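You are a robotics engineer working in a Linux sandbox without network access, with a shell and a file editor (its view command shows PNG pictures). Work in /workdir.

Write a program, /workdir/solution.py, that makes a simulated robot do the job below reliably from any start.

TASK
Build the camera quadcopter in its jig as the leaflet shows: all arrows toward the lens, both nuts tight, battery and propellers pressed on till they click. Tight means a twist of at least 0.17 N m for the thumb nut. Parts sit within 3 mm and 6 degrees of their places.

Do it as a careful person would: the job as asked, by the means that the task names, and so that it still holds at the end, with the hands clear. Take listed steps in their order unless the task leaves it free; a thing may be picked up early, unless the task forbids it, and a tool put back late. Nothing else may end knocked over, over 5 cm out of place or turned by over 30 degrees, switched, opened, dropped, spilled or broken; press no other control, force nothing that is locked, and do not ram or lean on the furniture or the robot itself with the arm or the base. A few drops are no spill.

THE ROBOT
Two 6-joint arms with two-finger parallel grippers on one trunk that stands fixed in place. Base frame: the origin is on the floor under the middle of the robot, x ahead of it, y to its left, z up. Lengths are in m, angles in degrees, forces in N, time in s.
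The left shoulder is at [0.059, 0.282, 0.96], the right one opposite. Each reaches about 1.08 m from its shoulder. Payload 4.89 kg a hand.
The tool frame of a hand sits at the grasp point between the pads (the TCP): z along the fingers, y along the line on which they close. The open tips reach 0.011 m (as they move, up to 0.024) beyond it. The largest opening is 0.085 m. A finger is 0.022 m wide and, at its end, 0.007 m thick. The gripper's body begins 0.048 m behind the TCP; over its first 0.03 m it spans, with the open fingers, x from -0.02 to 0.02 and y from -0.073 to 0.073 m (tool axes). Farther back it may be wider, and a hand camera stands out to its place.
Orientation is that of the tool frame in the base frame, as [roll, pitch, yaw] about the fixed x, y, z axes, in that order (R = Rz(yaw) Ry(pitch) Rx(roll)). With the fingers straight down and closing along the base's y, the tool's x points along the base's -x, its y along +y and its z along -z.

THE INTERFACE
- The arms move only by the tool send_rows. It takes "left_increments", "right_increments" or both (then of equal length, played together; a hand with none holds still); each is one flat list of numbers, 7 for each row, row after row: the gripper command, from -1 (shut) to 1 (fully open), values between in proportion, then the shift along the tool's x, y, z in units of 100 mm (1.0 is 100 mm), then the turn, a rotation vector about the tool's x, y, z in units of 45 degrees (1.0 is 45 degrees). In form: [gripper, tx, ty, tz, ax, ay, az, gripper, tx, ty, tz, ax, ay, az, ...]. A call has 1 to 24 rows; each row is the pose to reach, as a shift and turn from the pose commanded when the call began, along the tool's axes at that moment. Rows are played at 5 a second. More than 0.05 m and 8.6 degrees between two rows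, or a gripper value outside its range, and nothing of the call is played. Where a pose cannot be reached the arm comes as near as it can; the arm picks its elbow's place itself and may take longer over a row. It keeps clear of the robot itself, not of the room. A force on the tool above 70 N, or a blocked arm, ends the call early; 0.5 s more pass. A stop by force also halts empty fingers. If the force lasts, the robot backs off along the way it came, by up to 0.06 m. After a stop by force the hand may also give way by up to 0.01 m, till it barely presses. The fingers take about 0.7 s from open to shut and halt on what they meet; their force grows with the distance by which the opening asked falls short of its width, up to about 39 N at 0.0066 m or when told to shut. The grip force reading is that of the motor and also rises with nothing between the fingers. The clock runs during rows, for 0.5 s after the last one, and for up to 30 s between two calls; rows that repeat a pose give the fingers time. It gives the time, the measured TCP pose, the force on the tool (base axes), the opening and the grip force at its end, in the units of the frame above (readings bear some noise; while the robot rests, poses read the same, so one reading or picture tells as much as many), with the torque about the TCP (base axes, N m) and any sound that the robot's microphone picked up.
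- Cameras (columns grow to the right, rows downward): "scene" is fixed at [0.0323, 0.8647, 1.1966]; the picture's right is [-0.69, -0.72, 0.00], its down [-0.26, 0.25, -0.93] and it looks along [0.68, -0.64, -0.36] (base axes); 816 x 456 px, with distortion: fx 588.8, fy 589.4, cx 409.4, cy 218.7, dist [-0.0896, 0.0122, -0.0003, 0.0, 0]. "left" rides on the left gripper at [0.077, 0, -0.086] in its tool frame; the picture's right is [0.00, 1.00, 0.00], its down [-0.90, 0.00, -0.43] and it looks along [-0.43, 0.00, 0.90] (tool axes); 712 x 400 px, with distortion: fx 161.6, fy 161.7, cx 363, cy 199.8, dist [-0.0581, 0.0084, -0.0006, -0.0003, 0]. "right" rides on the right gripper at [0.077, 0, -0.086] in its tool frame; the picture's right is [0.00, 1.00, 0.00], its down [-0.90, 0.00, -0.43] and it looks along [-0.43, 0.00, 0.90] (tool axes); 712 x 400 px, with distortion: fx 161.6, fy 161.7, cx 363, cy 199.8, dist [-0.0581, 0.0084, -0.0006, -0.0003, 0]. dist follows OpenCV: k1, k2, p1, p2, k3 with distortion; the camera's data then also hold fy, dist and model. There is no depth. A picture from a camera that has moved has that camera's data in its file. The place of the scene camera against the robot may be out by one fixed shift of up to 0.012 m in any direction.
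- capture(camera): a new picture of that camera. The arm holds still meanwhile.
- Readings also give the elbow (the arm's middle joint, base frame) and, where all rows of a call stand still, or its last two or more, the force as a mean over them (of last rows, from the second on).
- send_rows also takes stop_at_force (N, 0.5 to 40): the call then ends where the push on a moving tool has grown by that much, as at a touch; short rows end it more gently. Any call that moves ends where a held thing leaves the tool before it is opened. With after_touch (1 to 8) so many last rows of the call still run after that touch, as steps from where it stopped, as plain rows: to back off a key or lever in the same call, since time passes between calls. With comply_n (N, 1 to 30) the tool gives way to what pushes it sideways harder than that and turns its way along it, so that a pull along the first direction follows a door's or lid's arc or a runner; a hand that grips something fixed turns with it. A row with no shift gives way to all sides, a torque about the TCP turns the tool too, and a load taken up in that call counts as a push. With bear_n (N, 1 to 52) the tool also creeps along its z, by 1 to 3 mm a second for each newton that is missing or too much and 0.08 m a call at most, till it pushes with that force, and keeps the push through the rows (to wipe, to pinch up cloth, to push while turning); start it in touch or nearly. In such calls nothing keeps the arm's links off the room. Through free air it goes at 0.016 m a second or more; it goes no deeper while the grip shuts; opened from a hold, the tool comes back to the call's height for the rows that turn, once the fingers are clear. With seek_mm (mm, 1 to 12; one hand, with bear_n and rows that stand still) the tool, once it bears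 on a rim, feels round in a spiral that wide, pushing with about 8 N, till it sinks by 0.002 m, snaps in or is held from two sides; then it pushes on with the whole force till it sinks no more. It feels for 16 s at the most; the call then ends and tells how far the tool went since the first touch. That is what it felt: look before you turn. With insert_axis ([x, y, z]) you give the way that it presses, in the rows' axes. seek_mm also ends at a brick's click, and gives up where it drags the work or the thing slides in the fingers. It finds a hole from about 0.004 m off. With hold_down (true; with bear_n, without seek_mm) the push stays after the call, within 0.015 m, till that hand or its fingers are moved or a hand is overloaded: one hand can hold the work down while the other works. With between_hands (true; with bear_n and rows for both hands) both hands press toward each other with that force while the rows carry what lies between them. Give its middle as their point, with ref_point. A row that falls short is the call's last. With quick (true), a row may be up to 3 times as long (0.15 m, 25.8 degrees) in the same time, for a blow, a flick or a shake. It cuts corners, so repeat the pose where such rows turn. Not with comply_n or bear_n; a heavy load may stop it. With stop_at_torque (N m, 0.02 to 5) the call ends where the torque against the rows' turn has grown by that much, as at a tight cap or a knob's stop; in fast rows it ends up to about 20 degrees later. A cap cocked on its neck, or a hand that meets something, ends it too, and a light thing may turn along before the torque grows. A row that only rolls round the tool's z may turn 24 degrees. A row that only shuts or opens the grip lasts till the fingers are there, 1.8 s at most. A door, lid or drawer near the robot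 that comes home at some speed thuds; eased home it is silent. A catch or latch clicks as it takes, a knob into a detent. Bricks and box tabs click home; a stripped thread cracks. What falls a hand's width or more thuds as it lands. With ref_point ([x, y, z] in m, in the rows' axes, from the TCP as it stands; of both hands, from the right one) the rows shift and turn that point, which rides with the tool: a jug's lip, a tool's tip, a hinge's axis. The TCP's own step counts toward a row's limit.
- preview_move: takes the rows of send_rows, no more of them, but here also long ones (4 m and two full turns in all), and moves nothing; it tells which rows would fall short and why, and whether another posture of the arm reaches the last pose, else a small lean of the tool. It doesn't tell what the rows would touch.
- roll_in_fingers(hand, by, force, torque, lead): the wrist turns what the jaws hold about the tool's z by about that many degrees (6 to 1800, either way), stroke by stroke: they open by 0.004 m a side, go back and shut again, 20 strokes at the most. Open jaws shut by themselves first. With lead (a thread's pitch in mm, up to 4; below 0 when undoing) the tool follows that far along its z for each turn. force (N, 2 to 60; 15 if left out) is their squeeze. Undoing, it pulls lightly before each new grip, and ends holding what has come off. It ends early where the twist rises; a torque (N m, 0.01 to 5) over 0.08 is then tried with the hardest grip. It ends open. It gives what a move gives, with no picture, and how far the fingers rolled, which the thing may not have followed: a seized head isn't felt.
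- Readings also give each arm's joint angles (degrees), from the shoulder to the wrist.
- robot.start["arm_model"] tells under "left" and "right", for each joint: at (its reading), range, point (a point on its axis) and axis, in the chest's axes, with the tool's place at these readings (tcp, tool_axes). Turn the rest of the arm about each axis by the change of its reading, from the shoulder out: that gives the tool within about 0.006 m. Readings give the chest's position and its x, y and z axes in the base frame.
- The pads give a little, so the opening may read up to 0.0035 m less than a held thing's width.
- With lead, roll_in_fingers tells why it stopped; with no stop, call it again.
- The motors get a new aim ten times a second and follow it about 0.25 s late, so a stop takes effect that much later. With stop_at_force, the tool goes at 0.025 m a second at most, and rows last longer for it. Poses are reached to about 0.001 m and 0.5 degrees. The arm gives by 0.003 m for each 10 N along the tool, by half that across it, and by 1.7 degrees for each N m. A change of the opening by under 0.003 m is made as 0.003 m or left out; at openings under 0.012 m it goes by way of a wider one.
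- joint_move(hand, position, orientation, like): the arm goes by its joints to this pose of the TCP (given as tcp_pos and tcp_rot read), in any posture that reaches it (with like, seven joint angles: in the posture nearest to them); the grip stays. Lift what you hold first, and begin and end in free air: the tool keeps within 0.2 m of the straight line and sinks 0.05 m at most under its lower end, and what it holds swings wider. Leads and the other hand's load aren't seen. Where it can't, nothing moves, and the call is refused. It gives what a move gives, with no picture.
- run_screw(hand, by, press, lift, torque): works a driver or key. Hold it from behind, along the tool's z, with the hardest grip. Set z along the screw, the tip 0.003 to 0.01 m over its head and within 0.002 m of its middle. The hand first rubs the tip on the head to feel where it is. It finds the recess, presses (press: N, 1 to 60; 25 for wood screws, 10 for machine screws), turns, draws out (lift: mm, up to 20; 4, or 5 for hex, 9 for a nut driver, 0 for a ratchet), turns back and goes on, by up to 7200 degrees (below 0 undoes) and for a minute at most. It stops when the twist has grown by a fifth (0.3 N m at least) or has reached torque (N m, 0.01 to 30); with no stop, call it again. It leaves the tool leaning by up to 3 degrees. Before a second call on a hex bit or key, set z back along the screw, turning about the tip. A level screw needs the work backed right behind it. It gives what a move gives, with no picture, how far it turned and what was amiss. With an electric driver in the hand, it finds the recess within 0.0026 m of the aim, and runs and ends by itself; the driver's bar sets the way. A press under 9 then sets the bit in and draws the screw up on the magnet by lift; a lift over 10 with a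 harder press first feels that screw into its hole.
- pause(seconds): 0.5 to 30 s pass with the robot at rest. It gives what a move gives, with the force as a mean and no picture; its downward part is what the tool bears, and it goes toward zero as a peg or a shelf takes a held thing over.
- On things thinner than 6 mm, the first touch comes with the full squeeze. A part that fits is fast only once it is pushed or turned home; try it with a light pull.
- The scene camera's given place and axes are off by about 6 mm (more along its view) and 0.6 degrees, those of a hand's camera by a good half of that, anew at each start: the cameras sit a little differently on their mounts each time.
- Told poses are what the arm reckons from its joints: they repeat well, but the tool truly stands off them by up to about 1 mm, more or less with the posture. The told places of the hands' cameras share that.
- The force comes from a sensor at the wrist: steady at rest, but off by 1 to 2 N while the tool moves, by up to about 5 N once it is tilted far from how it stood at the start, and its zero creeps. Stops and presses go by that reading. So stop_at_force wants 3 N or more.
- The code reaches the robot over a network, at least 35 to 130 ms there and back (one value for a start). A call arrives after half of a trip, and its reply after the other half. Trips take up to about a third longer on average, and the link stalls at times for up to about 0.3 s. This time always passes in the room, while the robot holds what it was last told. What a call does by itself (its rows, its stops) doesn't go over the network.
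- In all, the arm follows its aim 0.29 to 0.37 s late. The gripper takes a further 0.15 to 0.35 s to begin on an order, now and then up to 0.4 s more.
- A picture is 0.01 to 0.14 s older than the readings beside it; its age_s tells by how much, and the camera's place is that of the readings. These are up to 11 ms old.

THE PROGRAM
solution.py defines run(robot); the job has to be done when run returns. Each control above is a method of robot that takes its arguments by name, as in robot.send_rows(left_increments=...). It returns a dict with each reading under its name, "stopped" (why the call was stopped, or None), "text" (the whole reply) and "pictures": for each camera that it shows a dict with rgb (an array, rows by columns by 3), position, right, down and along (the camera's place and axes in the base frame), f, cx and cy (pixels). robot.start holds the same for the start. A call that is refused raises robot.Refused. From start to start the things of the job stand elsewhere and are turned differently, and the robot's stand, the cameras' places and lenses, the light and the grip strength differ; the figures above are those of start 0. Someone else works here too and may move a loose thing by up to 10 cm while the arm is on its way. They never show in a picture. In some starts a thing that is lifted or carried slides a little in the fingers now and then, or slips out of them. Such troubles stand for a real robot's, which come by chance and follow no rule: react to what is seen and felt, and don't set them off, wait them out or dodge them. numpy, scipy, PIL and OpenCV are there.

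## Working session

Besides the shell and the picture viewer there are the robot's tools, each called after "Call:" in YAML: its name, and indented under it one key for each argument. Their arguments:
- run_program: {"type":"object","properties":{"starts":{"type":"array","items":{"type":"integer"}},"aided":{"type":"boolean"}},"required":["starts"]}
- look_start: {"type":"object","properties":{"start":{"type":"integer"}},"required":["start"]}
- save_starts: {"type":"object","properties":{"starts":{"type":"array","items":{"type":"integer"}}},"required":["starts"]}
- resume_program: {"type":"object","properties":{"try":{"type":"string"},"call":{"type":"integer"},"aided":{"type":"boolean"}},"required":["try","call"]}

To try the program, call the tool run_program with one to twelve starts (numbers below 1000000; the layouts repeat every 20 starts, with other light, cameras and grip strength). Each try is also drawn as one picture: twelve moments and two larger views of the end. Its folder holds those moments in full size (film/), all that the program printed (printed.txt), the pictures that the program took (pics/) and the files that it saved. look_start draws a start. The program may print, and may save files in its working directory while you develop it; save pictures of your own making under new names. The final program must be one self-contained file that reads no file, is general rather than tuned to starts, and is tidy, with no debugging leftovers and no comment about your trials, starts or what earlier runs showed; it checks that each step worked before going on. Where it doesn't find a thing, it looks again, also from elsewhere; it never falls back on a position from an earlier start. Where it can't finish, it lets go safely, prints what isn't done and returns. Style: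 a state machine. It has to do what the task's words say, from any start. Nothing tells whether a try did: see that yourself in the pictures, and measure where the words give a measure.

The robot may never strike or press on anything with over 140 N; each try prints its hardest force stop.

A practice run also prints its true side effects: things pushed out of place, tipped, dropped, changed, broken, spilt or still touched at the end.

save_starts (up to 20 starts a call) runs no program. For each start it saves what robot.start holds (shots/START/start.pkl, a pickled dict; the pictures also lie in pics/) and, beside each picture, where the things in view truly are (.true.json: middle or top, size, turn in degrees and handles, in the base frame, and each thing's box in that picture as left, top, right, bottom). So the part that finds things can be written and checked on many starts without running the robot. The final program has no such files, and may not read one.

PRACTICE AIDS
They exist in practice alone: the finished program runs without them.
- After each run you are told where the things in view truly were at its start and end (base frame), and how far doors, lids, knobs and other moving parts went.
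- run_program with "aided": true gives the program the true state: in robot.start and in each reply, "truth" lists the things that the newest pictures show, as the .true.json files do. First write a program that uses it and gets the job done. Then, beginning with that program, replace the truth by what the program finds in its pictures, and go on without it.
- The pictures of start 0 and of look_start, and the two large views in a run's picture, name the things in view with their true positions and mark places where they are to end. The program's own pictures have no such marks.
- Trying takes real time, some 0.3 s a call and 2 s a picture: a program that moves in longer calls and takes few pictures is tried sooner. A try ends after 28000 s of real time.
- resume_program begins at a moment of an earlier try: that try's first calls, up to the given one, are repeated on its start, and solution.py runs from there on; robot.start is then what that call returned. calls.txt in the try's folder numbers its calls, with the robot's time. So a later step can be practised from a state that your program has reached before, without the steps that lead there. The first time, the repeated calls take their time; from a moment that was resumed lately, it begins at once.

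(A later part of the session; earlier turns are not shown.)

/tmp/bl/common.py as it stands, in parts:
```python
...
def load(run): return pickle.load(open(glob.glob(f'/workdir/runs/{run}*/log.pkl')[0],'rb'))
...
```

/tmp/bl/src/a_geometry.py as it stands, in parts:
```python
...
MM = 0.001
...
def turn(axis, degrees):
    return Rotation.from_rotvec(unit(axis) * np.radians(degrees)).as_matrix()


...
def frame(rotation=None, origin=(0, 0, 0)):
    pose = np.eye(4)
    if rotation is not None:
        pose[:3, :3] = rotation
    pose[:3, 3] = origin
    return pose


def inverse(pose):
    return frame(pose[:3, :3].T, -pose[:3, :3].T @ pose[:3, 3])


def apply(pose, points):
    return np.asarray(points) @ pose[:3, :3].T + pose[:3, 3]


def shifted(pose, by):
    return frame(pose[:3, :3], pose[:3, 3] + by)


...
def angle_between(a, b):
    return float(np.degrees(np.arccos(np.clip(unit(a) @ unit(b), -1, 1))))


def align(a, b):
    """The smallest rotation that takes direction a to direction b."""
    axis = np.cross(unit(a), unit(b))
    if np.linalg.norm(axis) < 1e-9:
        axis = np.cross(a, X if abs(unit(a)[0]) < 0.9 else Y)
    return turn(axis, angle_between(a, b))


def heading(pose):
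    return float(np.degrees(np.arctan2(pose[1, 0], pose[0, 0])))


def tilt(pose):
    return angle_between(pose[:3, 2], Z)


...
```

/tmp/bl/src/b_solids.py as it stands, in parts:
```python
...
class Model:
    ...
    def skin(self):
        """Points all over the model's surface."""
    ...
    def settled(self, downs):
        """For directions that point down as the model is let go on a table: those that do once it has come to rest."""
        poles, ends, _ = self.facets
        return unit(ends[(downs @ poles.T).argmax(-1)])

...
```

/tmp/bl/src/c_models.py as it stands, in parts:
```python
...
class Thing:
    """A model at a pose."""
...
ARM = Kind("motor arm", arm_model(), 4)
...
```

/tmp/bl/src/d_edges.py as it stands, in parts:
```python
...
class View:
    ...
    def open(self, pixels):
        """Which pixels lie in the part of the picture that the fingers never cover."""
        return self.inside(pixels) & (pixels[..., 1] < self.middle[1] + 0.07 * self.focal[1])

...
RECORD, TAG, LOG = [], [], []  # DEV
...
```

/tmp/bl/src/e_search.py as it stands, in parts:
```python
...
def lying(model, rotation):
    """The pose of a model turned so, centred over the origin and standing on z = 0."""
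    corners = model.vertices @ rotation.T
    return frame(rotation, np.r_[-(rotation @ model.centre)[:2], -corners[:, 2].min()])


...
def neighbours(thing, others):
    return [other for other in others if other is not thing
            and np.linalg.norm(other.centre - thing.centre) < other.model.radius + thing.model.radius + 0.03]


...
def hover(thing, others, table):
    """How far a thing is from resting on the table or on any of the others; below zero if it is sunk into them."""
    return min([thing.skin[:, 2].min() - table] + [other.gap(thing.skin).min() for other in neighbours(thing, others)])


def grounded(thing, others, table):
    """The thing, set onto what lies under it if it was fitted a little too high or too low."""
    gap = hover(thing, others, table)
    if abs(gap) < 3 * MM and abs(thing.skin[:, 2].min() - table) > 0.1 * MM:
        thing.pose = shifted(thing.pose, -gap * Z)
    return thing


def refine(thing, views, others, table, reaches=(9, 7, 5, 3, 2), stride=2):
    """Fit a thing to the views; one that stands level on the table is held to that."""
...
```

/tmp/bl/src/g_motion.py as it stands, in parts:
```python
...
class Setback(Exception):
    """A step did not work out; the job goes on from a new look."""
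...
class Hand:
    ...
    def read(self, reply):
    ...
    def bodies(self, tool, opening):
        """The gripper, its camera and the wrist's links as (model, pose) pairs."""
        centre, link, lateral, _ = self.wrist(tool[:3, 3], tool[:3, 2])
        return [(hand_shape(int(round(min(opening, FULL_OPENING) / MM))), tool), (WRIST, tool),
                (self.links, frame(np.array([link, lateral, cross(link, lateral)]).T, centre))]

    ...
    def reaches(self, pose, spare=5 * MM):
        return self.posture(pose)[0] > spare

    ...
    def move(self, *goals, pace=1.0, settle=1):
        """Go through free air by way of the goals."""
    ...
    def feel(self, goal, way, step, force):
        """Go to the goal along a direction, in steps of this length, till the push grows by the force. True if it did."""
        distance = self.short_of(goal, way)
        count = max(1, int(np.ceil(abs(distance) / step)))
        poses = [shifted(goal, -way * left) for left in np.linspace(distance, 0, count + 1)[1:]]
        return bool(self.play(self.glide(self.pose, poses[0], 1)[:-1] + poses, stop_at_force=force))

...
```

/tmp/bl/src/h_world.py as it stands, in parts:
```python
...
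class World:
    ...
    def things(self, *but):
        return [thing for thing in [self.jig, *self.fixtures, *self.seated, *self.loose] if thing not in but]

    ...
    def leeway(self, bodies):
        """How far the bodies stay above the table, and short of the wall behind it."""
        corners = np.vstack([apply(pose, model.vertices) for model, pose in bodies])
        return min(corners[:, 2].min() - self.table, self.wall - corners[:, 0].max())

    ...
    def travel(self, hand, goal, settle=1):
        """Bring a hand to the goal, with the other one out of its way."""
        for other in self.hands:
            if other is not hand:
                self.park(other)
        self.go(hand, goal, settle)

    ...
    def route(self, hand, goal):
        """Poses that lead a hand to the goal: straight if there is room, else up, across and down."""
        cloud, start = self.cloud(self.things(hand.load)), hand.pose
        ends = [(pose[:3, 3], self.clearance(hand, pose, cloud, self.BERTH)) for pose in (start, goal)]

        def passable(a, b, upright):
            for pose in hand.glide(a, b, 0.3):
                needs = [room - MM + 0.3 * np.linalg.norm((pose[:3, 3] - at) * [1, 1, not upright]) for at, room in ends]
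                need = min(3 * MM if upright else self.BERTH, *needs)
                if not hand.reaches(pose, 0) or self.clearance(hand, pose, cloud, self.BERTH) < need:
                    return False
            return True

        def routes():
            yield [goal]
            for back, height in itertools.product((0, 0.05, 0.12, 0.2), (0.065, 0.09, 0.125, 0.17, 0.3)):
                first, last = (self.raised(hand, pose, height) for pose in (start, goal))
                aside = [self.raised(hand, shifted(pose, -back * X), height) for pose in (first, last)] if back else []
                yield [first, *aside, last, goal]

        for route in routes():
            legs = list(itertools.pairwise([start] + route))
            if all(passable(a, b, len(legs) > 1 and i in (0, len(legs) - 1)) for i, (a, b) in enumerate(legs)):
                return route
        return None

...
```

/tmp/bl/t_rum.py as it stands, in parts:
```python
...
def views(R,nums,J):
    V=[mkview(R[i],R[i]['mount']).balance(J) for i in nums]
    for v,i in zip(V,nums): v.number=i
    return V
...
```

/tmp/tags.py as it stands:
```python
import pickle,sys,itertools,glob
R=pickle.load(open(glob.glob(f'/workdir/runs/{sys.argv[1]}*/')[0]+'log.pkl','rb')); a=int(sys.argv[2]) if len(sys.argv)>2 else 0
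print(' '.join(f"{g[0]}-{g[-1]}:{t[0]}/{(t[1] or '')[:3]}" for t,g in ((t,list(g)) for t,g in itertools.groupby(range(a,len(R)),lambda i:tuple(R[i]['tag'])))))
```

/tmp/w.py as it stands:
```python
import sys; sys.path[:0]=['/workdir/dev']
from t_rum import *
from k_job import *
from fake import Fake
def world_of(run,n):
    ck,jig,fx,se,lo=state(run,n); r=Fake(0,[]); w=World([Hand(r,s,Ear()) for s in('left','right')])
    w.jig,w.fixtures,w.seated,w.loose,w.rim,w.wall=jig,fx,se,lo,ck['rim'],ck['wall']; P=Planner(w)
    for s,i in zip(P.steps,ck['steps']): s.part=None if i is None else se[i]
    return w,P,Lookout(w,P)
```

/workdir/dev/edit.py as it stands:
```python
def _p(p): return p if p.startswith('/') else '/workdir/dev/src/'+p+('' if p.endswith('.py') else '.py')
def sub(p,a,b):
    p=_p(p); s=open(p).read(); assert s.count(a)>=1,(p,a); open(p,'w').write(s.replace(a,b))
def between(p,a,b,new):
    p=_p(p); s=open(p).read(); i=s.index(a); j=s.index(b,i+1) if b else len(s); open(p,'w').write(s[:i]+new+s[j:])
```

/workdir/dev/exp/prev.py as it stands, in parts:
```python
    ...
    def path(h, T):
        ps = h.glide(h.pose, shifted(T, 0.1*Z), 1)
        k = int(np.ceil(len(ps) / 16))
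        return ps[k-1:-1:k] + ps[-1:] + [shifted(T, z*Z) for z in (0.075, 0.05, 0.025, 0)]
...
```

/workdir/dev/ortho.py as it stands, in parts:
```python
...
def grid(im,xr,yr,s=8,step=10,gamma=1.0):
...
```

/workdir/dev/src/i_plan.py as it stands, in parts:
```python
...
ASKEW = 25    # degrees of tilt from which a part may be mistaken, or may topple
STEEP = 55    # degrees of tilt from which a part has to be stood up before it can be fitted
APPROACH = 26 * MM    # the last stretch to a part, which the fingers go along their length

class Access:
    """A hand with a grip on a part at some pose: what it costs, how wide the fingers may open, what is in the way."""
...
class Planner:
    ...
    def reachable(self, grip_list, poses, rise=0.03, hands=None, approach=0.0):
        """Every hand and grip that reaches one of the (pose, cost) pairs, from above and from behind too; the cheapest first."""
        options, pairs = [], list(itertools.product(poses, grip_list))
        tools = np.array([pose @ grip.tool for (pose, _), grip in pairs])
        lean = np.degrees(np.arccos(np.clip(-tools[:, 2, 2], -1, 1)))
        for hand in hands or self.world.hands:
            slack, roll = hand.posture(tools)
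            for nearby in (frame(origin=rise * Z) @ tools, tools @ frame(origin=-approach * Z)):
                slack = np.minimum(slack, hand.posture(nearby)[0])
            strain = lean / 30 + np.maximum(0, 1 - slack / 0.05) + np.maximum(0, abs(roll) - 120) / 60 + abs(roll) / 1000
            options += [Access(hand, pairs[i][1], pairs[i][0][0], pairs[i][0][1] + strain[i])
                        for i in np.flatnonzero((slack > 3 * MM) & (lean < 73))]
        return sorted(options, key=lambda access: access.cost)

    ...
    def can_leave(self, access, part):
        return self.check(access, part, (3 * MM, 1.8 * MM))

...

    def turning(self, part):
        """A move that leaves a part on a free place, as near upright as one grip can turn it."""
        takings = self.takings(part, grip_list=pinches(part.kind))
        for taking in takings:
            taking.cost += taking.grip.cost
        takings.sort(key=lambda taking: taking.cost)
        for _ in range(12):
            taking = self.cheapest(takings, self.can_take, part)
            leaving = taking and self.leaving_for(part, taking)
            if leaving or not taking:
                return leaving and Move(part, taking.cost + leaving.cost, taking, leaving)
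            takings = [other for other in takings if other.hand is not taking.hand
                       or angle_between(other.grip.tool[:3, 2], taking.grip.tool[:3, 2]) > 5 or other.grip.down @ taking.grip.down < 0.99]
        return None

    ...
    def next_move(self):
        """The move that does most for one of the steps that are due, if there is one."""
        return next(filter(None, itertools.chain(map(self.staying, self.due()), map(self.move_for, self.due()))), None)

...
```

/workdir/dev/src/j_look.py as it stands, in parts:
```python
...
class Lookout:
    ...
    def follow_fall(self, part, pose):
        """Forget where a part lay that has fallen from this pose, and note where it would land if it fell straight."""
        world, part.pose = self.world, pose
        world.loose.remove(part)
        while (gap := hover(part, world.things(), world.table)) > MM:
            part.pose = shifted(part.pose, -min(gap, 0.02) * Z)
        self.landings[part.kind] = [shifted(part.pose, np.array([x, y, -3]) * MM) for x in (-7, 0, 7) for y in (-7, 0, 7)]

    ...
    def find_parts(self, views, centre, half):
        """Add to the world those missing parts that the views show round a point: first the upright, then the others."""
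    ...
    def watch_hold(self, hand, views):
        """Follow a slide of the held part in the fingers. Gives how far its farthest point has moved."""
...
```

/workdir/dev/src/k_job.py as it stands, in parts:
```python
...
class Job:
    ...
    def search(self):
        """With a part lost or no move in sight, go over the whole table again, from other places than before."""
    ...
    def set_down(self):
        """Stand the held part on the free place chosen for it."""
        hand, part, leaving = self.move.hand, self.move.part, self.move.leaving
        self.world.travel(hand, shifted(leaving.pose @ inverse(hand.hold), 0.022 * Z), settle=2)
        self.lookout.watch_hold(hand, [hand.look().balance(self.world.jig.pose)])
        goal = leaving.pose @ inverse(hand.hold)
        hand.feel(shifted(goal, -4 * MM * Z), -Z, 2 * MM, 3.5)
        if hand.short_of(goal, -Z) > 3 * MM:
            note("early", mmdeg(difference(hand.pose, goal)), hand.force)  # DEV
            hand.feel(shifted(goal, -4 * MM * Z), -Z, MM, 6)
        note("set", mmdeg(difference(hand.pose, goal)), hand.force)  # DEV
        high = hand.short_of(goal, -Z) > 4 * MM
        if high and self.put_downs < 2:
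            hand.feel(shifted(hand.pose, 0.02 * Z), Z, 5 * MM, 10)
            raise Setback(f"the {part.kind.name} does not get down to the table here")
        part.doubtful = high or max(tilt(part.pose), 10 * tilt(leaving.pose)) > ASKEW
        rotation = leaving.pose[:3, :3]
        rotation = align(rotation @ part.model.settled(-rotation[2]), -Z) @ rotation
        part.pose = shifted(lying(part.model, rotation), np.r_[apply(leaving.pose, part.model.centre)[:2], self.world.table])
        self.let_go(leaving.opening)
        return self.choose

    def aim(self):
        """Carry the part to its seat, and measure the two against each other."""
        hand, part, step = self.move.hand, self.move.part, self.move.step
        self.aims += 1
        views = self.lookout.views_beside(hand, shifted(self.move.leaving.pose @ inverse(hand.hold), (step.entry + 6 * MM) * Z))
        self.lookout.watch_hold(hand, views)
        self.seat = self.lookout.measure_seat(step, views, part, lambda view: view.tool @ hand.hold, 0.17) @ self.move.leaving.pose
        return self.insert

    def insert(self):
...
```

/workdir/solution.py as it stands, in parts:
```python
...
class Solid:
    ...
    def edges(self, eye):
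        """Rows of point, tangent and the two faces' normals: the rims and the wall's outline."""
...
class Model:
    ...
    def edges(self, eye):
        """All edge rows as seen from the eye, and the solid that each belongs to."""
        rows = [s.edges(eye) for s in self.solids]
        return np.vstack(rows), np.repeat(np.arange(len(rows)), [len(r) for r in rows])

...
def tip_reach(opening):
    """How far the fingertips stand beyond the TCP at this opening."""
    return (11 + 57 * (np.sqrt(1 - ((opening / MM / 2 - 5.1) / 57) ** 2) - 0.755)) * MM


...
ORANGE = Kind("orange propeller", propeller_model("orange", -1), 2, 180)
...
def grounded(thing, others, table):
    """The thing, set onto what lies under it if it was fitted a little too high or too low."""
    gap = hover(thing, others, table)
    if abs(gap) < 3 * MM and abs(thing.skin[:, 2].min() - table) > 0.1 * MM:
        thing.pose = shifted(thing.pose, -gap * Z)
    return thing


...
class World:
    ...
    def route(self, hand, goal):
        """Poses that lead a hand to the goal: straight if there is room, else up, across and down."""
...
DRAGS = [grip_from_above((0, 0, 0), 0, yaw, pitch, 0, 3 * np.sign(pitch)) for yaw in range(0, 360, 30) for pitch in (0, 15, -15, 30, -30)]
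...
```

View /tmp/a.png

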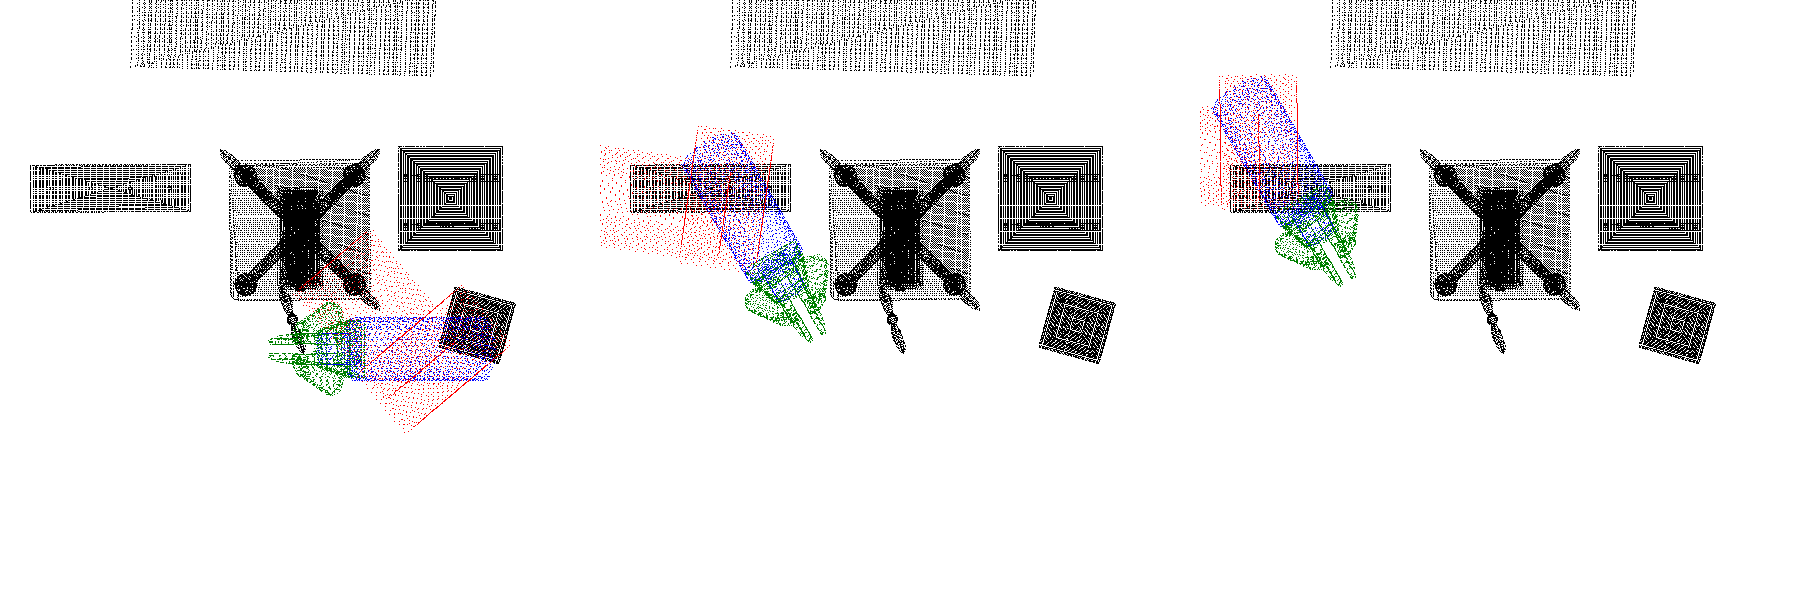

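View /workdir/runs/046_start229/film.png

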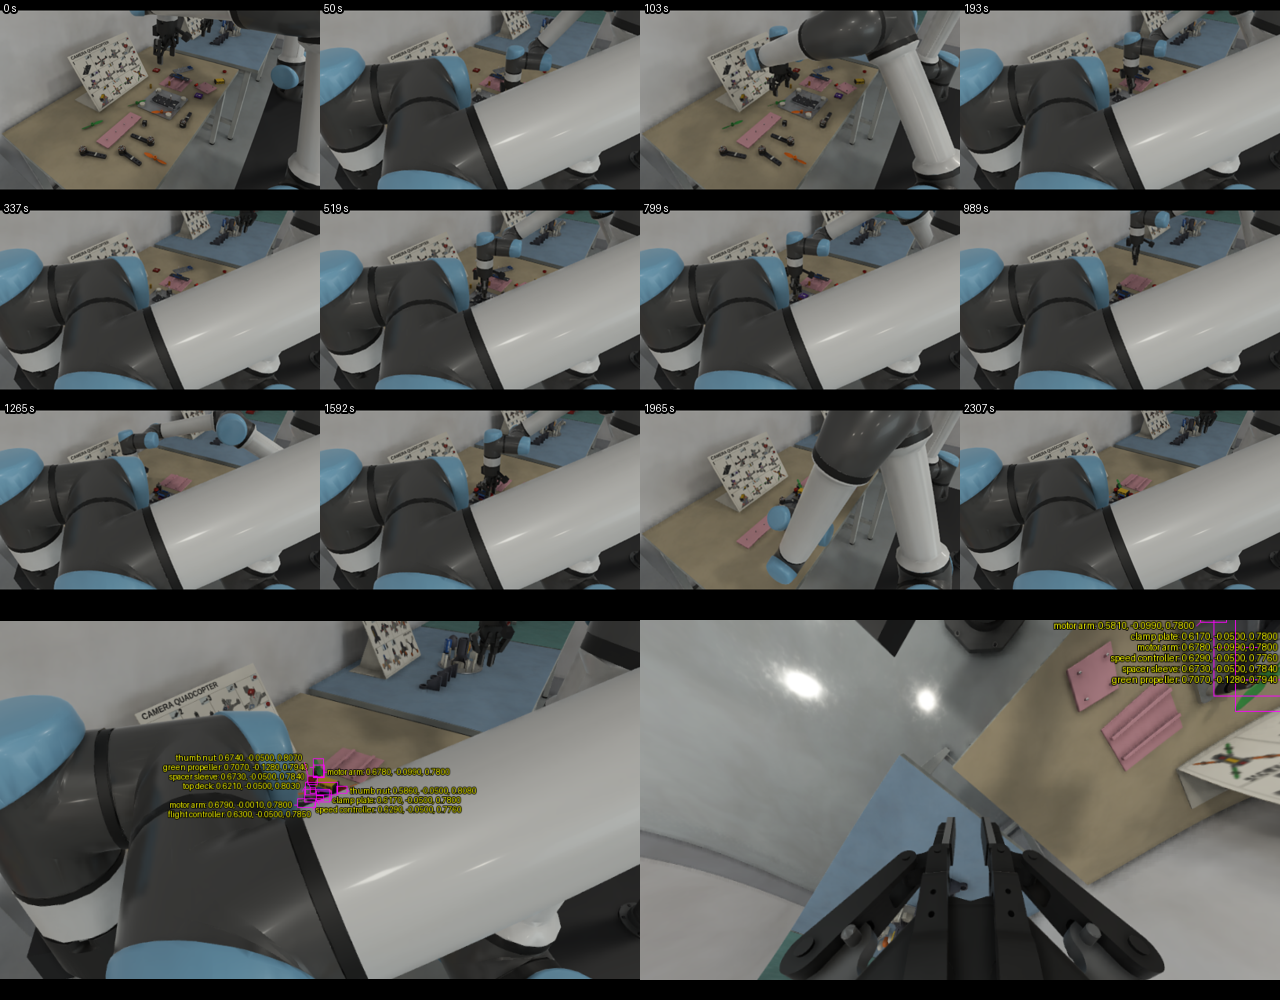

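```bash
cd /workdir; export OMP_NUM_THREADS=1; python - <<'E'
import sys; sys.path[:0]=['/workdir/dev']
from edit import *
sub('e_search.py','''    gap = hover(thing, others, table)
    if abs(gap) < 3 * MM and abs(thing.skin[:, 2].min() - table) > 0.1 * MM:
        thing.pose = shifted(thing.pose, -gap * Z)
    return thing
''','''    gap = hover(thing, others, table)
    if abs(gap) < 3 * MM and abs(thing.skin[:, 2].min() - table) > 0.1 * MM:
        moved = Thing(thing.model, shifted(thing.pose, -gap * Z))
        if abs(hover(moved, neighbours(thing, others), table)) < abs(gap) / 2:
            thing.pose = moved.pose
    return thing
''')
sub('i_plan.py','''    def turning(self, part):''','''    def allows(self, move, tool):
        """Whether a move may end with the tool at this pose instead of the planned one, to make up for a slide in the fingers."""
        access = Access(move.hand, move.leaving.grip, tool @ inverse(move.leaving.grip.tool), 0)
        return (angle_between(tool[:3, 2], move.leaving.tool[:3, 2]) < 5 or 180 - tilt(tool) < LEAN and move.hand.reaches(tool, 0)
                and self.can_leave(access, move.part) and not access.blockers)

    def lowered(self, move):
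        """The tool's pose at which a held part stands on its free place: askew, if the hand can't make up for a slide."""
        tool, askew = move.leaving.pose @ inverse(move.hand.hold), move.leaving.tool @ move.hand.hold
        sunk = self.world.table - apply(askew, move.part.model.vertices)[:, 2].min()
        return tool if self.allows(move, tool) else shifted(move.leaving.tool, max(0, sunk) * Z)

    def turning(self, part):''')
sub('i_plan.py','(lean < 73)','(lean < LEAN)')
sub('i_plan.py','''APPROACH = 26''','''LEAN = 73     # degrees by which the fingers may lean from straight down
APPROACH = 26''')
f='k_job.py'
sub(f,'''        self.world.travel(hand, shifted(leaving.pose @ inverse(hand.hold), 0.022 * Z), settle=2)
''','''        self.world.travel(hand, shifted(self.planner.lowered(self.move), 0.022 * Z), settle=2)
''')
sub(f,'''        goal = leaving.pose @ inverse(hand.hold)
        hand.feel(shifted(goal, -4''','''        goal = self.planner.lowered(self.move)
        hand.feel(shifted(goal, -4''')
sub(f,'''        part.doubtful = high or max(tilt(part.pose), 10 * tilt(leaving.pose)) > ASKEW
        rotation = leaving.pose[:3, :3]
        rotation = align(rotation @ part.model.settled(-rotation[2]), -Z) @ rotation
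        part.pose = shifted(lying(part.model, rotation), np.r_[apply(leaving.pose, part.model.centre)[:2], self.world.table])
''','''        pose = goal @ hand.hold
        part.doubtful = high or max(tilt(part.pose), 10 * tilt(pose)) > ASKEW
        rotation = align(pose[:3, :3] @ part.model.settled(-pose[2, :3]), -Z) @ pose[:3, :3]
        part.pose = shifted(lying(part.model, rotation), np.r_[apply(pose, part.model.centre)[:2], self.world.table])
''')
sub(f,'''        self.lookout.watch_hold(hand, views)
        self.seat =''','''        self.lookout.watch_hold(hand, views)
        if not self.planner.allows(self.move, self.move.leaving.pose @ inverse(hand.hold)):
            raise Setback(f"the {part.kind.name} has slid too far in the fingers")
        self.seat =''')
sub('h_world.py','''        cloud, start = self.cloud(self.things(hand.load)), hand.pose
''','''        if self.leeway(hand.bodies(goal, hand.opening)) < 0:
            return None
        cloud, start = self.cloud(self.things(hand.load)), hand.pose
''')
E
python - <<'E'
import glob,re,numpy as np
out=[]
for f in sorted(glob.glob('/workdir/runs/0[34][0-9]_*/log.txt')):
    st=None; ch=''; L=open(f).read().split('\n')
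    for i,l in enumerate(L):
        if l.startswith('== '): st=l.split()[1]
        if l.startswith('choose '): ch=l[7:]
        if l.startswith('slide '):
            v=np.array(re.search(r'\[(.*?)\]',l)[1].split(),float); px=float(re.search(r'px (\S+)',l)[1])
            if np.linalg.norm(v[3:])>4 and px>=1: out.append((st,f[14:26],ch[:12],ch.split('tilts')[-1][:24],np.linalg.norm(v[3:]).round(), next((x[:45] for x in L[i:] if x.startswith(('SETBACK','== record','== choose'))),'')))
print(len(out)); [print(*o) for o in out if o[0]=='aim']; print([ (o[3],o[4]) for o in out if o[0]!='aim'])
E
cat > /tmp/y6.py <<'E'
from w import *
run='046_start232'; R=load(run); w,P,L=world_of(run,335); a=next(t for t in w.loose if t.kind is ARM); print(a.centre,tilt(a.pose),heading(a.pose),a.quality)
S=[i for i,r in enumerate(R) if r['tag'][0]=='examine']; print(S[-16:])
E
cd /tmp; python y6.py
```

```text
18
aim 038_start207 flight contr  [ 0.  0. 12. 12.] 4.0 == record t=524 call=342 cpu=61
aim 044_start206 motor arm fi  [0. 0. 0. 0.] 13.0 SETBACK the right hand did not get where it w
aim 044_start206 motor arm fi  [0. 0. 0. 0.] 15.0 SETBACK the motor arm does not go onto its se
aim 044_start209 green propel  [16.  0. 16.  0.] 13.0 == record t=1689 call=957 cpu=107
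aim 044_start211 battery fit   [1. 0. 1. 0.] 9.0 SETBACK the battery does not go onto its seat
aim 045_start216 green propel  [5. 0. 5. 0.] 5.0 SETBACK the green propeller has not gone home
aim 045_start216 green propel  [4. 0. 4. 0.] 6.0 SETBACK the green propeller is not to be seen
aim 045_start217 motor arm fi  [0. 0. 0. 0.] 11.0 == record t=988 call=632 cpu=260
[(' [0. 0. 0. 0.]', np.float64(4.0)), (' [0. 0. 0. 0.]', np.float64(21.0)), (' [0. 0. 0. 0.]', np.float64(12.0)), (' [91. 40.  3. 50.]', np.float64(11.0)), (' [156.  80.  36.  55.]', np.float64(11.0)), (' [146.  40.  62.  52.]', np.float64(12.0)), (' [155.  80.  68.  55.] ', np.float64(5.0)), (' [167.  80.  22.  70.] ', np.float64(22.0)), (' [167.  80.  22.  70.] ', np.float64(6.0)), (' [32.  0. 20. 12.] ', np.float64(5.0))]
[1.243 0.234 0.763] 45.436125204819696 86.96740094541407 1.0
[93, 94, 130, 131, 132, 133, 134, 135, 208, 209, 210, 211, 212, 213, 214, 215]
```

```bash
cd /workdir; export OMP_NUM_THREADS=1; python /tmp/tags.py 046_start232 60 | head -8; cat /tmp/crop.py | head -20; python - <<'E'
import sys; sys.path[:0]=['/workdir/dev']
from t_rum import *
R=load('046_start232'); print([i for i,r in enumerate(R) if r['tag'][0]=='recover'])
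E
```

```text
60-60:inspect/mot 61-61:take/mot 62-63:aim/mot 64-65:verify/mot 66-67:inspect/mot 68-68:take/mot 69-72:recover/mot 73-77:examine/mot 78-79:inspect/mot 80-80:take/mot 81-82:aim/mot 83-84:verify/mot 85-87:inspect/mot 88-88:take/mot 89-89:set_down/mot 90-94:examine/mot 95-96:inspect/mot 97-97:take/mot 98-101:recover/mot 102-129:search/mot 130-135:examine/mot 136-175:search/mot 176-207:search/ 208-215:examine/ 216-255:search/
"""crop.py RUN x y z half n1 n2 ... : raw crops round a point"""
import sys; sys.path[:0]=['/workdir/dev']
from t_rum import *
run=sys.argv[1]; P=np.array(list(map(float,sys.argv[2:5]))); half=float(sys.argv[5]); R=load(run); ims=[]
for n in map(int,sys.argv[6:]):
    v=mkview(R[n],R[n]['mount']); c=v.project(P); r=half*v.focal[0]/np.linalg.norm(v.eye-P)
    im=Image.fromarray(np.asarray(R[n]['rgb'])).crop((int(c[0]-r),int(c[1]-r),int(c[0]+r),int(c[1]+r))).resize((400,400),Image.BICUBIC)
    ImageDraw.Draw(im).text((2,2),f"{n} {R[n]['tag']}",fill='yellow'); ims.append(im)
sheet(ims,cols=min(4,len(ims)),cell=(400,400))
[69, 70, 71, 72, 98, 99, 100, 101]
```

```bash
cd /workdir; export OMP_NUM_THREADS=1; python /tmp/crop.py 046_start232 0.745 -0.03 0.775 0.1 98 99 100 101
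```

```text
(no output)
```

View /tmp/a.png

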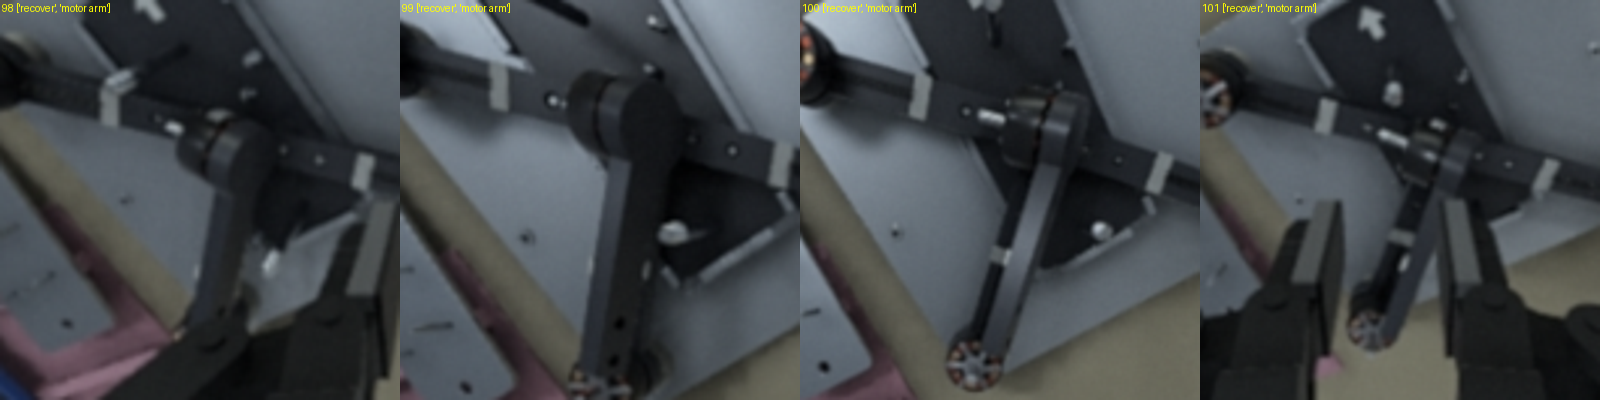

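```bash
cd /workdir; export OMP_NUM_THREADS=1; python - <<'E'
import sys; sys.path[:0]=['/workdir/dev']
from edit import *
between('j_look.py','    def follow_fall','    def nearest_hand','''    def follow_fall(self, part, pose):
        """Forget where a part lay that has fallen from this pose. Note where it would land if it fell straight, or rolled over."""
        world, middle = self.world, frame(origin=part.model.centre)
        world.loose.remove(part)
        self.landings[part.kind] = []
        for roll in (0, 90, -90):
            part.pose = pose @ middle @ frame(turn(X, roll)) @ inverse(middle)
            while (gap := hover(part, world.things(), world.table)) > MM:
                part.pose = shifted(part.pose, -min(gap, 0.02) * Z)
            self.landings[part.kind] += [shifted(part.pose, np.array([x, y, -3]) * MM) for x in (-7, 0, 7) for y in (-7, 0, 7)]

''')
E
cat > /tmp/y7.py <<'E'
from w import *
run='046_start232'; R=load(run); w,P,L=world_of(run,246); m=P.next_move(); a=m.part
tool=m.leaving.tool.copy(); hold=inverse(m.leaving.grip.tool); tool[:3,3]=apply(w.jig.pose,np.array([-43.43,10.29,110])*MM)
L.follow_fall(a,tool@hold); print([ (apply(p,a.model.centre)/MM).round() for p in L.landings[ARM][4::9]],heading(tool@hold))
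n=len(w.loose); L.find_parts(views(R,range(98,102),w.jig.pose),np.r_[tool[:2,3],w.table],.17); print([(t.kind.name,t.centre,t.quality,tilt(t.pose),heading(t.pose)) for t in w.loose[n:]], LOG[-1:])
E
cd /tmp; python y7.py
```

```text
[array([781., -18., 787.]), array([781., -18., 792.]), array([781., -18., 780.])] 134.95483495297412
[] ['rummage motor arm [(-0.06, 0.31, -162, 70), (-0.63, 0.31, -111, 82)]']
```

```bash
cd /workdir; export OMP_NUM_THREADS=1; python - <<'E'
import sys; sys.path[:0]=['/workdir/dev']
from edit import *
s=open('/workdir/dev/src_bak_2115/j_look.py').read(); i=s.index('    def follow_fall'); j=s.index('    def nearest_hand')
between('j_look.py','    def follow_fall','    def nearest_hand',s[i:j])
E
cat > /tmp/y8.py <<'E'
from w import *
w,P,L=world_of('046_start229',1190); m=P.next_move(); h=m.hand; h.load=m.part
for pitch in (0,3,-8,8,-22,22):
    tip=frame(origin=(tip_reach(.014)-4*MM)*Z); h.hold=tip@frame(turn(Y,pitch))@inverse(tip)@inverse(m.leaving.grip.tool)
    t=m.leaving.pose@inverse(h.hold); g=P.lowered(m)
    print(pitch,'lean',round(180-tilt(t)),P.allows(m,t),'->',round(180-tilt(g)),'leeway',round(w.leeway(h.bodies(g,.014))/MM),'part low',round((apply(g@h.hold,m.part.model.vertices)[:,2].min()-w.table)/MM,1), w.route(h,shifted(t,.022*Z)) is not None)
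w,P,L=world_of('046_start236',1023); p=next(t for t in w.loose if t.kind is ORANGE); p.pose=shifted(p.pose,-3*MM*Z); print(grounded(p,w.things(p),w.table).centre); m=P.next_move(); print(m and (m.escape,m.taking.grip.width,m.taking.grip in DRAGS))
w,P,L=world_of('046_start235',377); m=P.next_move(); h=m.hand
for pitch in (0,4,-8,8,-22,22):
    tip=frame(origin=(tip_reach(.04)-4*MM)*Z); h.hold=tip@frame(turn(Y,pitch))@inverse(tip)@inverse(m.leaving.grip.tool); print(pitch,P.allows(m,m.leaving.pose@inverse(h.hold)),end='; ')
E
(cd /tmp; python y8.py); echo; python dev/build.py --final; python dev/lint.py | grep -v 'unused local'; awk 'length>135{print FILENAME":"FNR": "length}' solution.py; cat dev/build.py
```

```text
0 lean 70 True -> 70 leeway 33 part low 0.0 True
3 lean 67 True -> 67 leeway 33 part low 0.0 True
-8 lean 78 False -> 70 leeway 34 part low 0.0 True
8 lean 62 True -> 62 leeway 33 part low 0.0 True
-22 lean 92 False -> 70 leeway 34 part low 0.0 False
22 lean 48 True -> 48 leeway 34 part low 0.0 True
[ 0.696 -0.057  0.754]
(array([ 0.005, -0.009,  0.005]), 0.014, False)
0 True; 4 True; -8 False; 8 False; -22 False; 22 False; 
2727 lines
unused globals ['run']
attrs never read []
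long lines 4 156
solution.py:807: 136
solution.py:858: 137
solution.py:1135: 156
solution.py:1172: 151
solution.py:1385: 140
solution.py:1594: 138
solution.py:1608: 141
solution.py:1883: 138
solution.py:1902: 140
solution.py:1903: 142
solution.py:1909: 136
solution.py:2091: 136
solution.py:2127: 137
solution.py:2289: 139
"""build.py [--final] [extra.py ...]: join dev/src into solution.py (DEV lines are kept unless --final, DEV imports never)"""
import sys,glob,re,os
final='--final' in sys.argv
extra=[a for a in sys.argv[1:] if not a.startswith('--')]
upto=[a[7:] for a in sys.argv if a.startswith('--upto=')]
files=sorted(glob.glob('/workdir/dev/src/*.py'))
if upto: files=[f for f in files if os.path.basename(f)[0]<=upto[0]]
out=[]
for f in files+extra:
    lines=[l for l in open(f).read().split('\n') if not (l.endswith('# DEV') and (final or re.match(r'from [a-z]_\w+ import',l)))]
    out.append('\n'.join(lines).strip('\n'))
text='\n\n\n'.join(out)+'\n'
text=re.sub(r'\n{4,}','\n\n\n',text)
text=text.replace('CONF = {}  # CONF','CONF = '+open('/workdir/dev/conf.json').read().strip())
compile(text,'solution.py','exec')
open('/workdir/solution.py','w').write(text)
print(len(text.split('\n')),'lines')
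```

```bash
cd /workdir; sed -n 1,30p solution.py; grep -n '#' solution.py | grep -v '# ------' | cut -c1-170
```

```text
import copy
import functools
import itertools

import cv2
import numpy as np
from scipy import ndimage
from scipy.spatial import ConvexHull, cKDTree
from scipy.spatial.transform import Rotation

MM = 0.001
X, Y, Z = np.eye(3)


# ---------------------------------------------------------------- geometry

def unit(v):
    v = np.asarray(v, float)
    return v / np.maximum(np.linalg.norm(v, axis=-1, keepdims=True), 1e-12)


def cross(a, b):
    return a[..., [1, 2, 0]] * b[..., [2, 0, 1]] - a[..., [2, 0, 1]] * b[..., [1, 2, 0]]


def turn(axis, degrees):
    return Rotation.from_rotvec(unit(axis) * np.radians(degrees)).as_matrix()


def rotvec(rotation):
434:    # Along a blade: the radius, then how far aside and how high its leading and its trailing edge lie.
514:# Neighbouring edge points err together: all those of a fit count as this many measurements.
517:# A smoothed picture is kept in whole numbers, this many to a level of the camera's.
520:# For each colour, the mix of red, green and blue that falls on leaving a patch of it.
525:# Each colour against the table top's, in logarithms: lightness and its spread; red less green, yellow less blue,
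526:# and their spread along and across the line from the table's colour.
1216:        self.clicked = False    # the part being fitted is home
1217:        self.alarmed = False    # one that was fitted earlier has come off
1596:# The faces by which a part can be pinched from any side, the better ones first: the spot between them, their axis, the width.
1610:# Directions that may point down, in the tool frame, when a part is let go; and errors that the outcome has to bear.
1681:ASKEW = 25    # degrees of tilt from which a part may be mistaken, or may topple
1682:STEEP = 55    # degrees of tilt from which a part has to be stood up before it can be fitted
1683:LEAN = 73     # degrees by which the fingers may lean from straight down
1684:APPROACH = 26 * MM    # the last stretch to a part, which the fingers go along their length
1707:    BLOCKED, DETOUR, FRESH, BALKED = 8, 4, 2, 2.5    # costs: a thing in the way, a stop on the way, a new look, a grip that failed
1711:        self.seen = set()     # the parts measured from near by since the last move, each with the hand that did so
1712:        self.misfit = None    # a part that lies on its seat, but has to be put on anew
1713:        self.shunned = []     # places that seemed free, but where a part could not be put down
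1714:        self.balked = []      # poses of the tool at which a part could not be taken
2321:    TIGHT = 0.21        # N m that a nut has to bear at the least
2322:    SNUG = 0.26         # N m at which it is no longer run down in long strokes
2323:    AMPLE = 0.32        # N m that it is turned to, if the pads hold
2324:    SWING = 1.1 * MM    # how far a motor may stand aside of its place
2325:    PATIENCE = 10       # setbacks borne without a part being fitted
2326:    EFFORT = 45         # moves planned without a part being fitted
2543:                break    # the hand has only tipped over the place where the part is caught
2664:            # It is past its clips, so one of its ends is caught on an end stop: draw it off.
```

```bash
cd /workdir; grep -nE '^.{136,}$' dev/src/*.py | grep -v '# DEV$'; head -14 dev/src/a_geometry.py; grep -n '^# -----' solution.py
```

```text
dev/src/e_search.py:49:        taken = cKDTree(np.vstack([thing.skin for thing in known])[:, :2]).query(self.grid[..., :2], distance_upper_bound=7 * MM)[0] < 1
dev/src/e_search.py:100:        mask = cv2.resize((patch / patch.sum() - 0.7 * rim / rim.sum()).astype(np.float32), grid.shape[:2], interpolation=cv2.INTER_AREA)
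dev/src/e_tumble.py:169:        merits = (2 * colours / max(colours.max(), 0.15 * self.kind.model.radius ** 2) + 0.7 * edges / max(edges.max(), 1) - 0.07 * np.minimum(gaps / MM, 5)
dev/src/f_jig.py:36:    stiffness = np.diag(0.1 / np.r_[0.01, 0.01, height_spread, np.radians([0.1, 0.1, 5]), np.array([2.2, 2.2, 3.5]) * MM, np.radians([0.22] * 3)] ** 2)
dev/src/g_motion.py:186:        self.play([shifted(self.pose, share * shift) for share in np.linspace(0, 1, 7)], bear_n=4, insert_axis=(-self.pose[2, :3]).tolist())
dev/src/i_plan.py:50:DRAGS = [grip_from_above((0, 0, 0), 0, yaw, pitch, 0, 3 * np.sign(pitch)) for yaw in range(0, 360, 30) for pitch in (0, 15, -15, 30, -30)]
dev/src/i_plan.py:64:         BATTERY: [((x, 0, 11), Y, 29.6) for x in (0, -14, 14)] + [((0, 0, 11), X, 56.4), ((0, 0, 11.3), Z, 22.7), ((14, 0, 11.3), Z, 22.7)]}
dev/src/i_plan.py:339:                       or angle_between(other.grip.tool[:3, 2], taking.grip.tool[:3, 2]) > 5 or other.grip.down @ taking.grip.down < 0.99]
dev/src/i_plan.py:358:            stations = [Access(access.hand, access.grip, shifted(access.pose, share * shift - MM * Z), 0) for share in np.linspace(0, 1, 9)]
dev/src/i_plan.py:359:            return all(access.hand.reaches(station.tool) and self.check(station, part, [MM]) and not station.blockers for station in stations)
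dev/src/i_plan.py:365:            taking = self.cheapest(self.reachable(DRAGS, [(frame(origin=top), rank) for rank, top in enumerate(tops)]), clear_way, part)
dev/src/j_look.py:95:            view.tool, view.screens = shifted(view.tool, hand.bias), [(model, shifted(pose, hand.bias)) for model, pose in view.screens]
dev/src/j_look.py:131:        return min(self.world.hands, key=lambda hand: np.linalg.norm(hand.base - point) + 0.1 * np.linalg.norm(hand.pose[:3, 3] - point))
dev/src/j_look.py:304:            anchors, place = [world.jig] + [thing for thing in world.seated if thing.kind is not ARM and thing is not part], world.jig.pose
import copy
import functools
import itertools

import cv2
import numpy as np
from scipy import ndimage
from scipy.spatial import ConvexHull, cKDTree
from scipy.spatial.transform import Rotation

MM = 0.001
X, Y, Z = np.eye(3)


15:# ---------------------------------------------------------------- geometry
88:# ---------------------------------------------------------------- solids that models are made of
310:# ---------------------------------------------------------------- the shape of a hand
344:# ---------------------------------------------------------------- the kit (mm; +x toward the lens, +z up)
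512:# ---------------------------------------------------------------- pictures, and edges in them
763:# ---------------------------------------------------------------- finding things on the table
971:# ---------------------------------------------------------------- finding a part that may lie any way up
1141:# ---------------------------------------------------------------- finding the jig, and the cameras' true mounts
1206:# ---------------------------------------------------------------- moving a hand
1406:# ---------------------------------------------------------------- what stands on the table, and getting about
1548:# ---------------------------------------------------------------- how each part is held, and where it goes
1679:# ---------------------------------------------------------------- choosing what to do next
2003:# ---------------------------------------------------------------- looking round
2316:# ---------------------------------------------------------------- the job
```

```bash
cd /workdir; export OMP_NUM_THREADS=1; python dev/build.py --final; cp solution.py /tmp/before_wrap.py; python - <<'E'
import sys; sys.path[:0]=['/workdir/dev']
from edit import *
def wrap(f,a,b,indent): sub(f,a+' '+b,a+'\n'+' '*indent+b)
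wrap('e_search.py','[:, :2]).query(self.grid[..., :2],','distance_upper_bound=7 * MM)',0); sub('e_search.py','.query(self.grid[..., :2],\ndistance_upper_bound','.query(\n            self.grid[..., :2], distance_upper_bound')
wrap('e_search.py','.astype(np.float32), grid.shape[:2],','interpolation=cv2.INTER_AREA)',26)
sub('e_tumble.py','''max(edges.max(), 1) - 0.07 * np.minimum(gaps / MM, 5)
                  + [0.08''','''max(edges.max(), 1)
                  - 0.07 * np.minimum(gaps / MM, 5) + [0.08''')
wrap('f_jig.py','np.radians([0.1, 0.1, 5]),','np.array([2.2, 2.2, 3.5])',36)
wrap('g_motion.py','for share in np.linspace(0, 1, 7)],','bear_n=4',18)
wrap('i_plan.py','3 * np.sign(pitch))','for yaw in range(0, 360, 30) for pitch',9)
wrap('i_plan.py','for x in (0, -14, 14)]','+ [((0, 0, 11), X, 56.4)',18)
wrap('i_plan.py','taking.grip.tool[:3, 2]) > 5','or other.grip.down',23)
wrap('i_plan.py','share * shift - MM * Z), 0)','for share in np.linspace(0, 1, 9)]',24)
wrap('i_plan.py','and not station.blockers','for station in stations)',23)
wrap('i_plan.py','for rank, top in enumerate(tops)]),','clear_way, part)',35)
wrap('j_look.py','return min(self.world.hands,','key=lambda hand: np.linalg.norm(hand.base - point) + 0.1',19)
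sub('j_look.py','''            view.tool, view.screens = shifted(view.tool, hand.bias), [(model, shifted(pose, hand.bias)) for model, pose in view.screens]
''','''            view.tool = shifted(view.tool, hand.bias)
            view.screens = [(model, shifted(pose, hand.bias)) for model, pose in view.screens]
''')
sub('j_look.py','''            anchors, place = [world.jig] + [thing for thing in world.seated if thing.kind is not ARM and thing is not part], world.jig.pose
''','''            place = world.jig.pose
            anchors = [world.jig] + [thing for thing in world.seated if thing.kind is not ARM and thing is not part]
''')
sub('a_geometry.py','import copy\n','''"""Builds the camera quadcopter in its jig, in the order of the leaflet.

The hands' cameras find the jig and the parts, by fitting models of them to colours and edges. A state machine (Job)
then plans one move at a time: it looks at the part from near by, takes it, measures its seat, lowers it by feel,
fastens it, and checks the outcome by sight, sound or twist. After a setback it looks again and plans anew.
"""

import copy
''')
E
python dev/build.py --final; python dev/lint.py | grep -v 'unused local'; python - <<'E'
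import ast,difflib
a,b=(ast.unparse(ast.parse(open(f).read())).split('\n') for f in ('/tmp/before_wrap.py','/workdir/solution.py'))
print('\n'.join(l[:150] for l in difflib.unified_diff(a,b,lineterm='',n=0)))
E
grep -nE 'DEV|note\(|show\(|open\(|pickle|checkpoint|TAG|CALLS|traceback|time\.' solution.py; python -c "import solution; print('imports', solution.run)"; cp -r dev/src dev/src_bak_2215; cp solution.py dev/final_2215.py
```

```text
2727 lines
2747 lines
unused globals ['run']
attrs never read []
long lines 0 135
--- 
+++ 
@@ -0,0 +1,6 @@
+"""Builds the camera quadcopter in its jig, in the order of the leaflet.
+
+The hands' cameras find the jig and the parts, by fitting models of them to colours and edges. A state machine (Job)
+then plans one move at a time: it looks at the part from near by, takes it, measures its seat, lowers it by feel,
+fastens it, and checks the outcome by sight, sound or twist. After a setback it looks again and plans anew.
+"""
@@ -1805 +1811,2 @@
-            view.tool, view.screens = (shifted(view.tool, hand.bias), [(model, shifted(pose, hand.bias)) for model, pose in view.screens])
+            view.tool = shifted(view.tool, hand.bias)
+            view.screens = [(model, shifted(pose, hand.bias)) for model, pose in view.screens]
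@@ -1999 +2006,2 @@
-            anchors, place = ([world.jig] + [thing for thing in world.seated if thing.kind is not ARM and thing is not part], world.jig.pose)
+            place = world.jig.pose
+            anchors = [world.jig] + [thing for thing in world.seated if thing.kind is not ARM and thing is not part]
610:        spots = spots[self.open(self.project(spots))]
624:    def open(self, pixels):
791:            seen = view.open(pixels)
876:    shown = [view for view in views if view.open(view.project(point)) and view.inside(view.project(point), 15)]
2418:                self.reopen(step).doubtful = True
2426:        self.reopen(step)
2434:    def reopen(self, step):
imports <function run at 0x7f30df169800>
```

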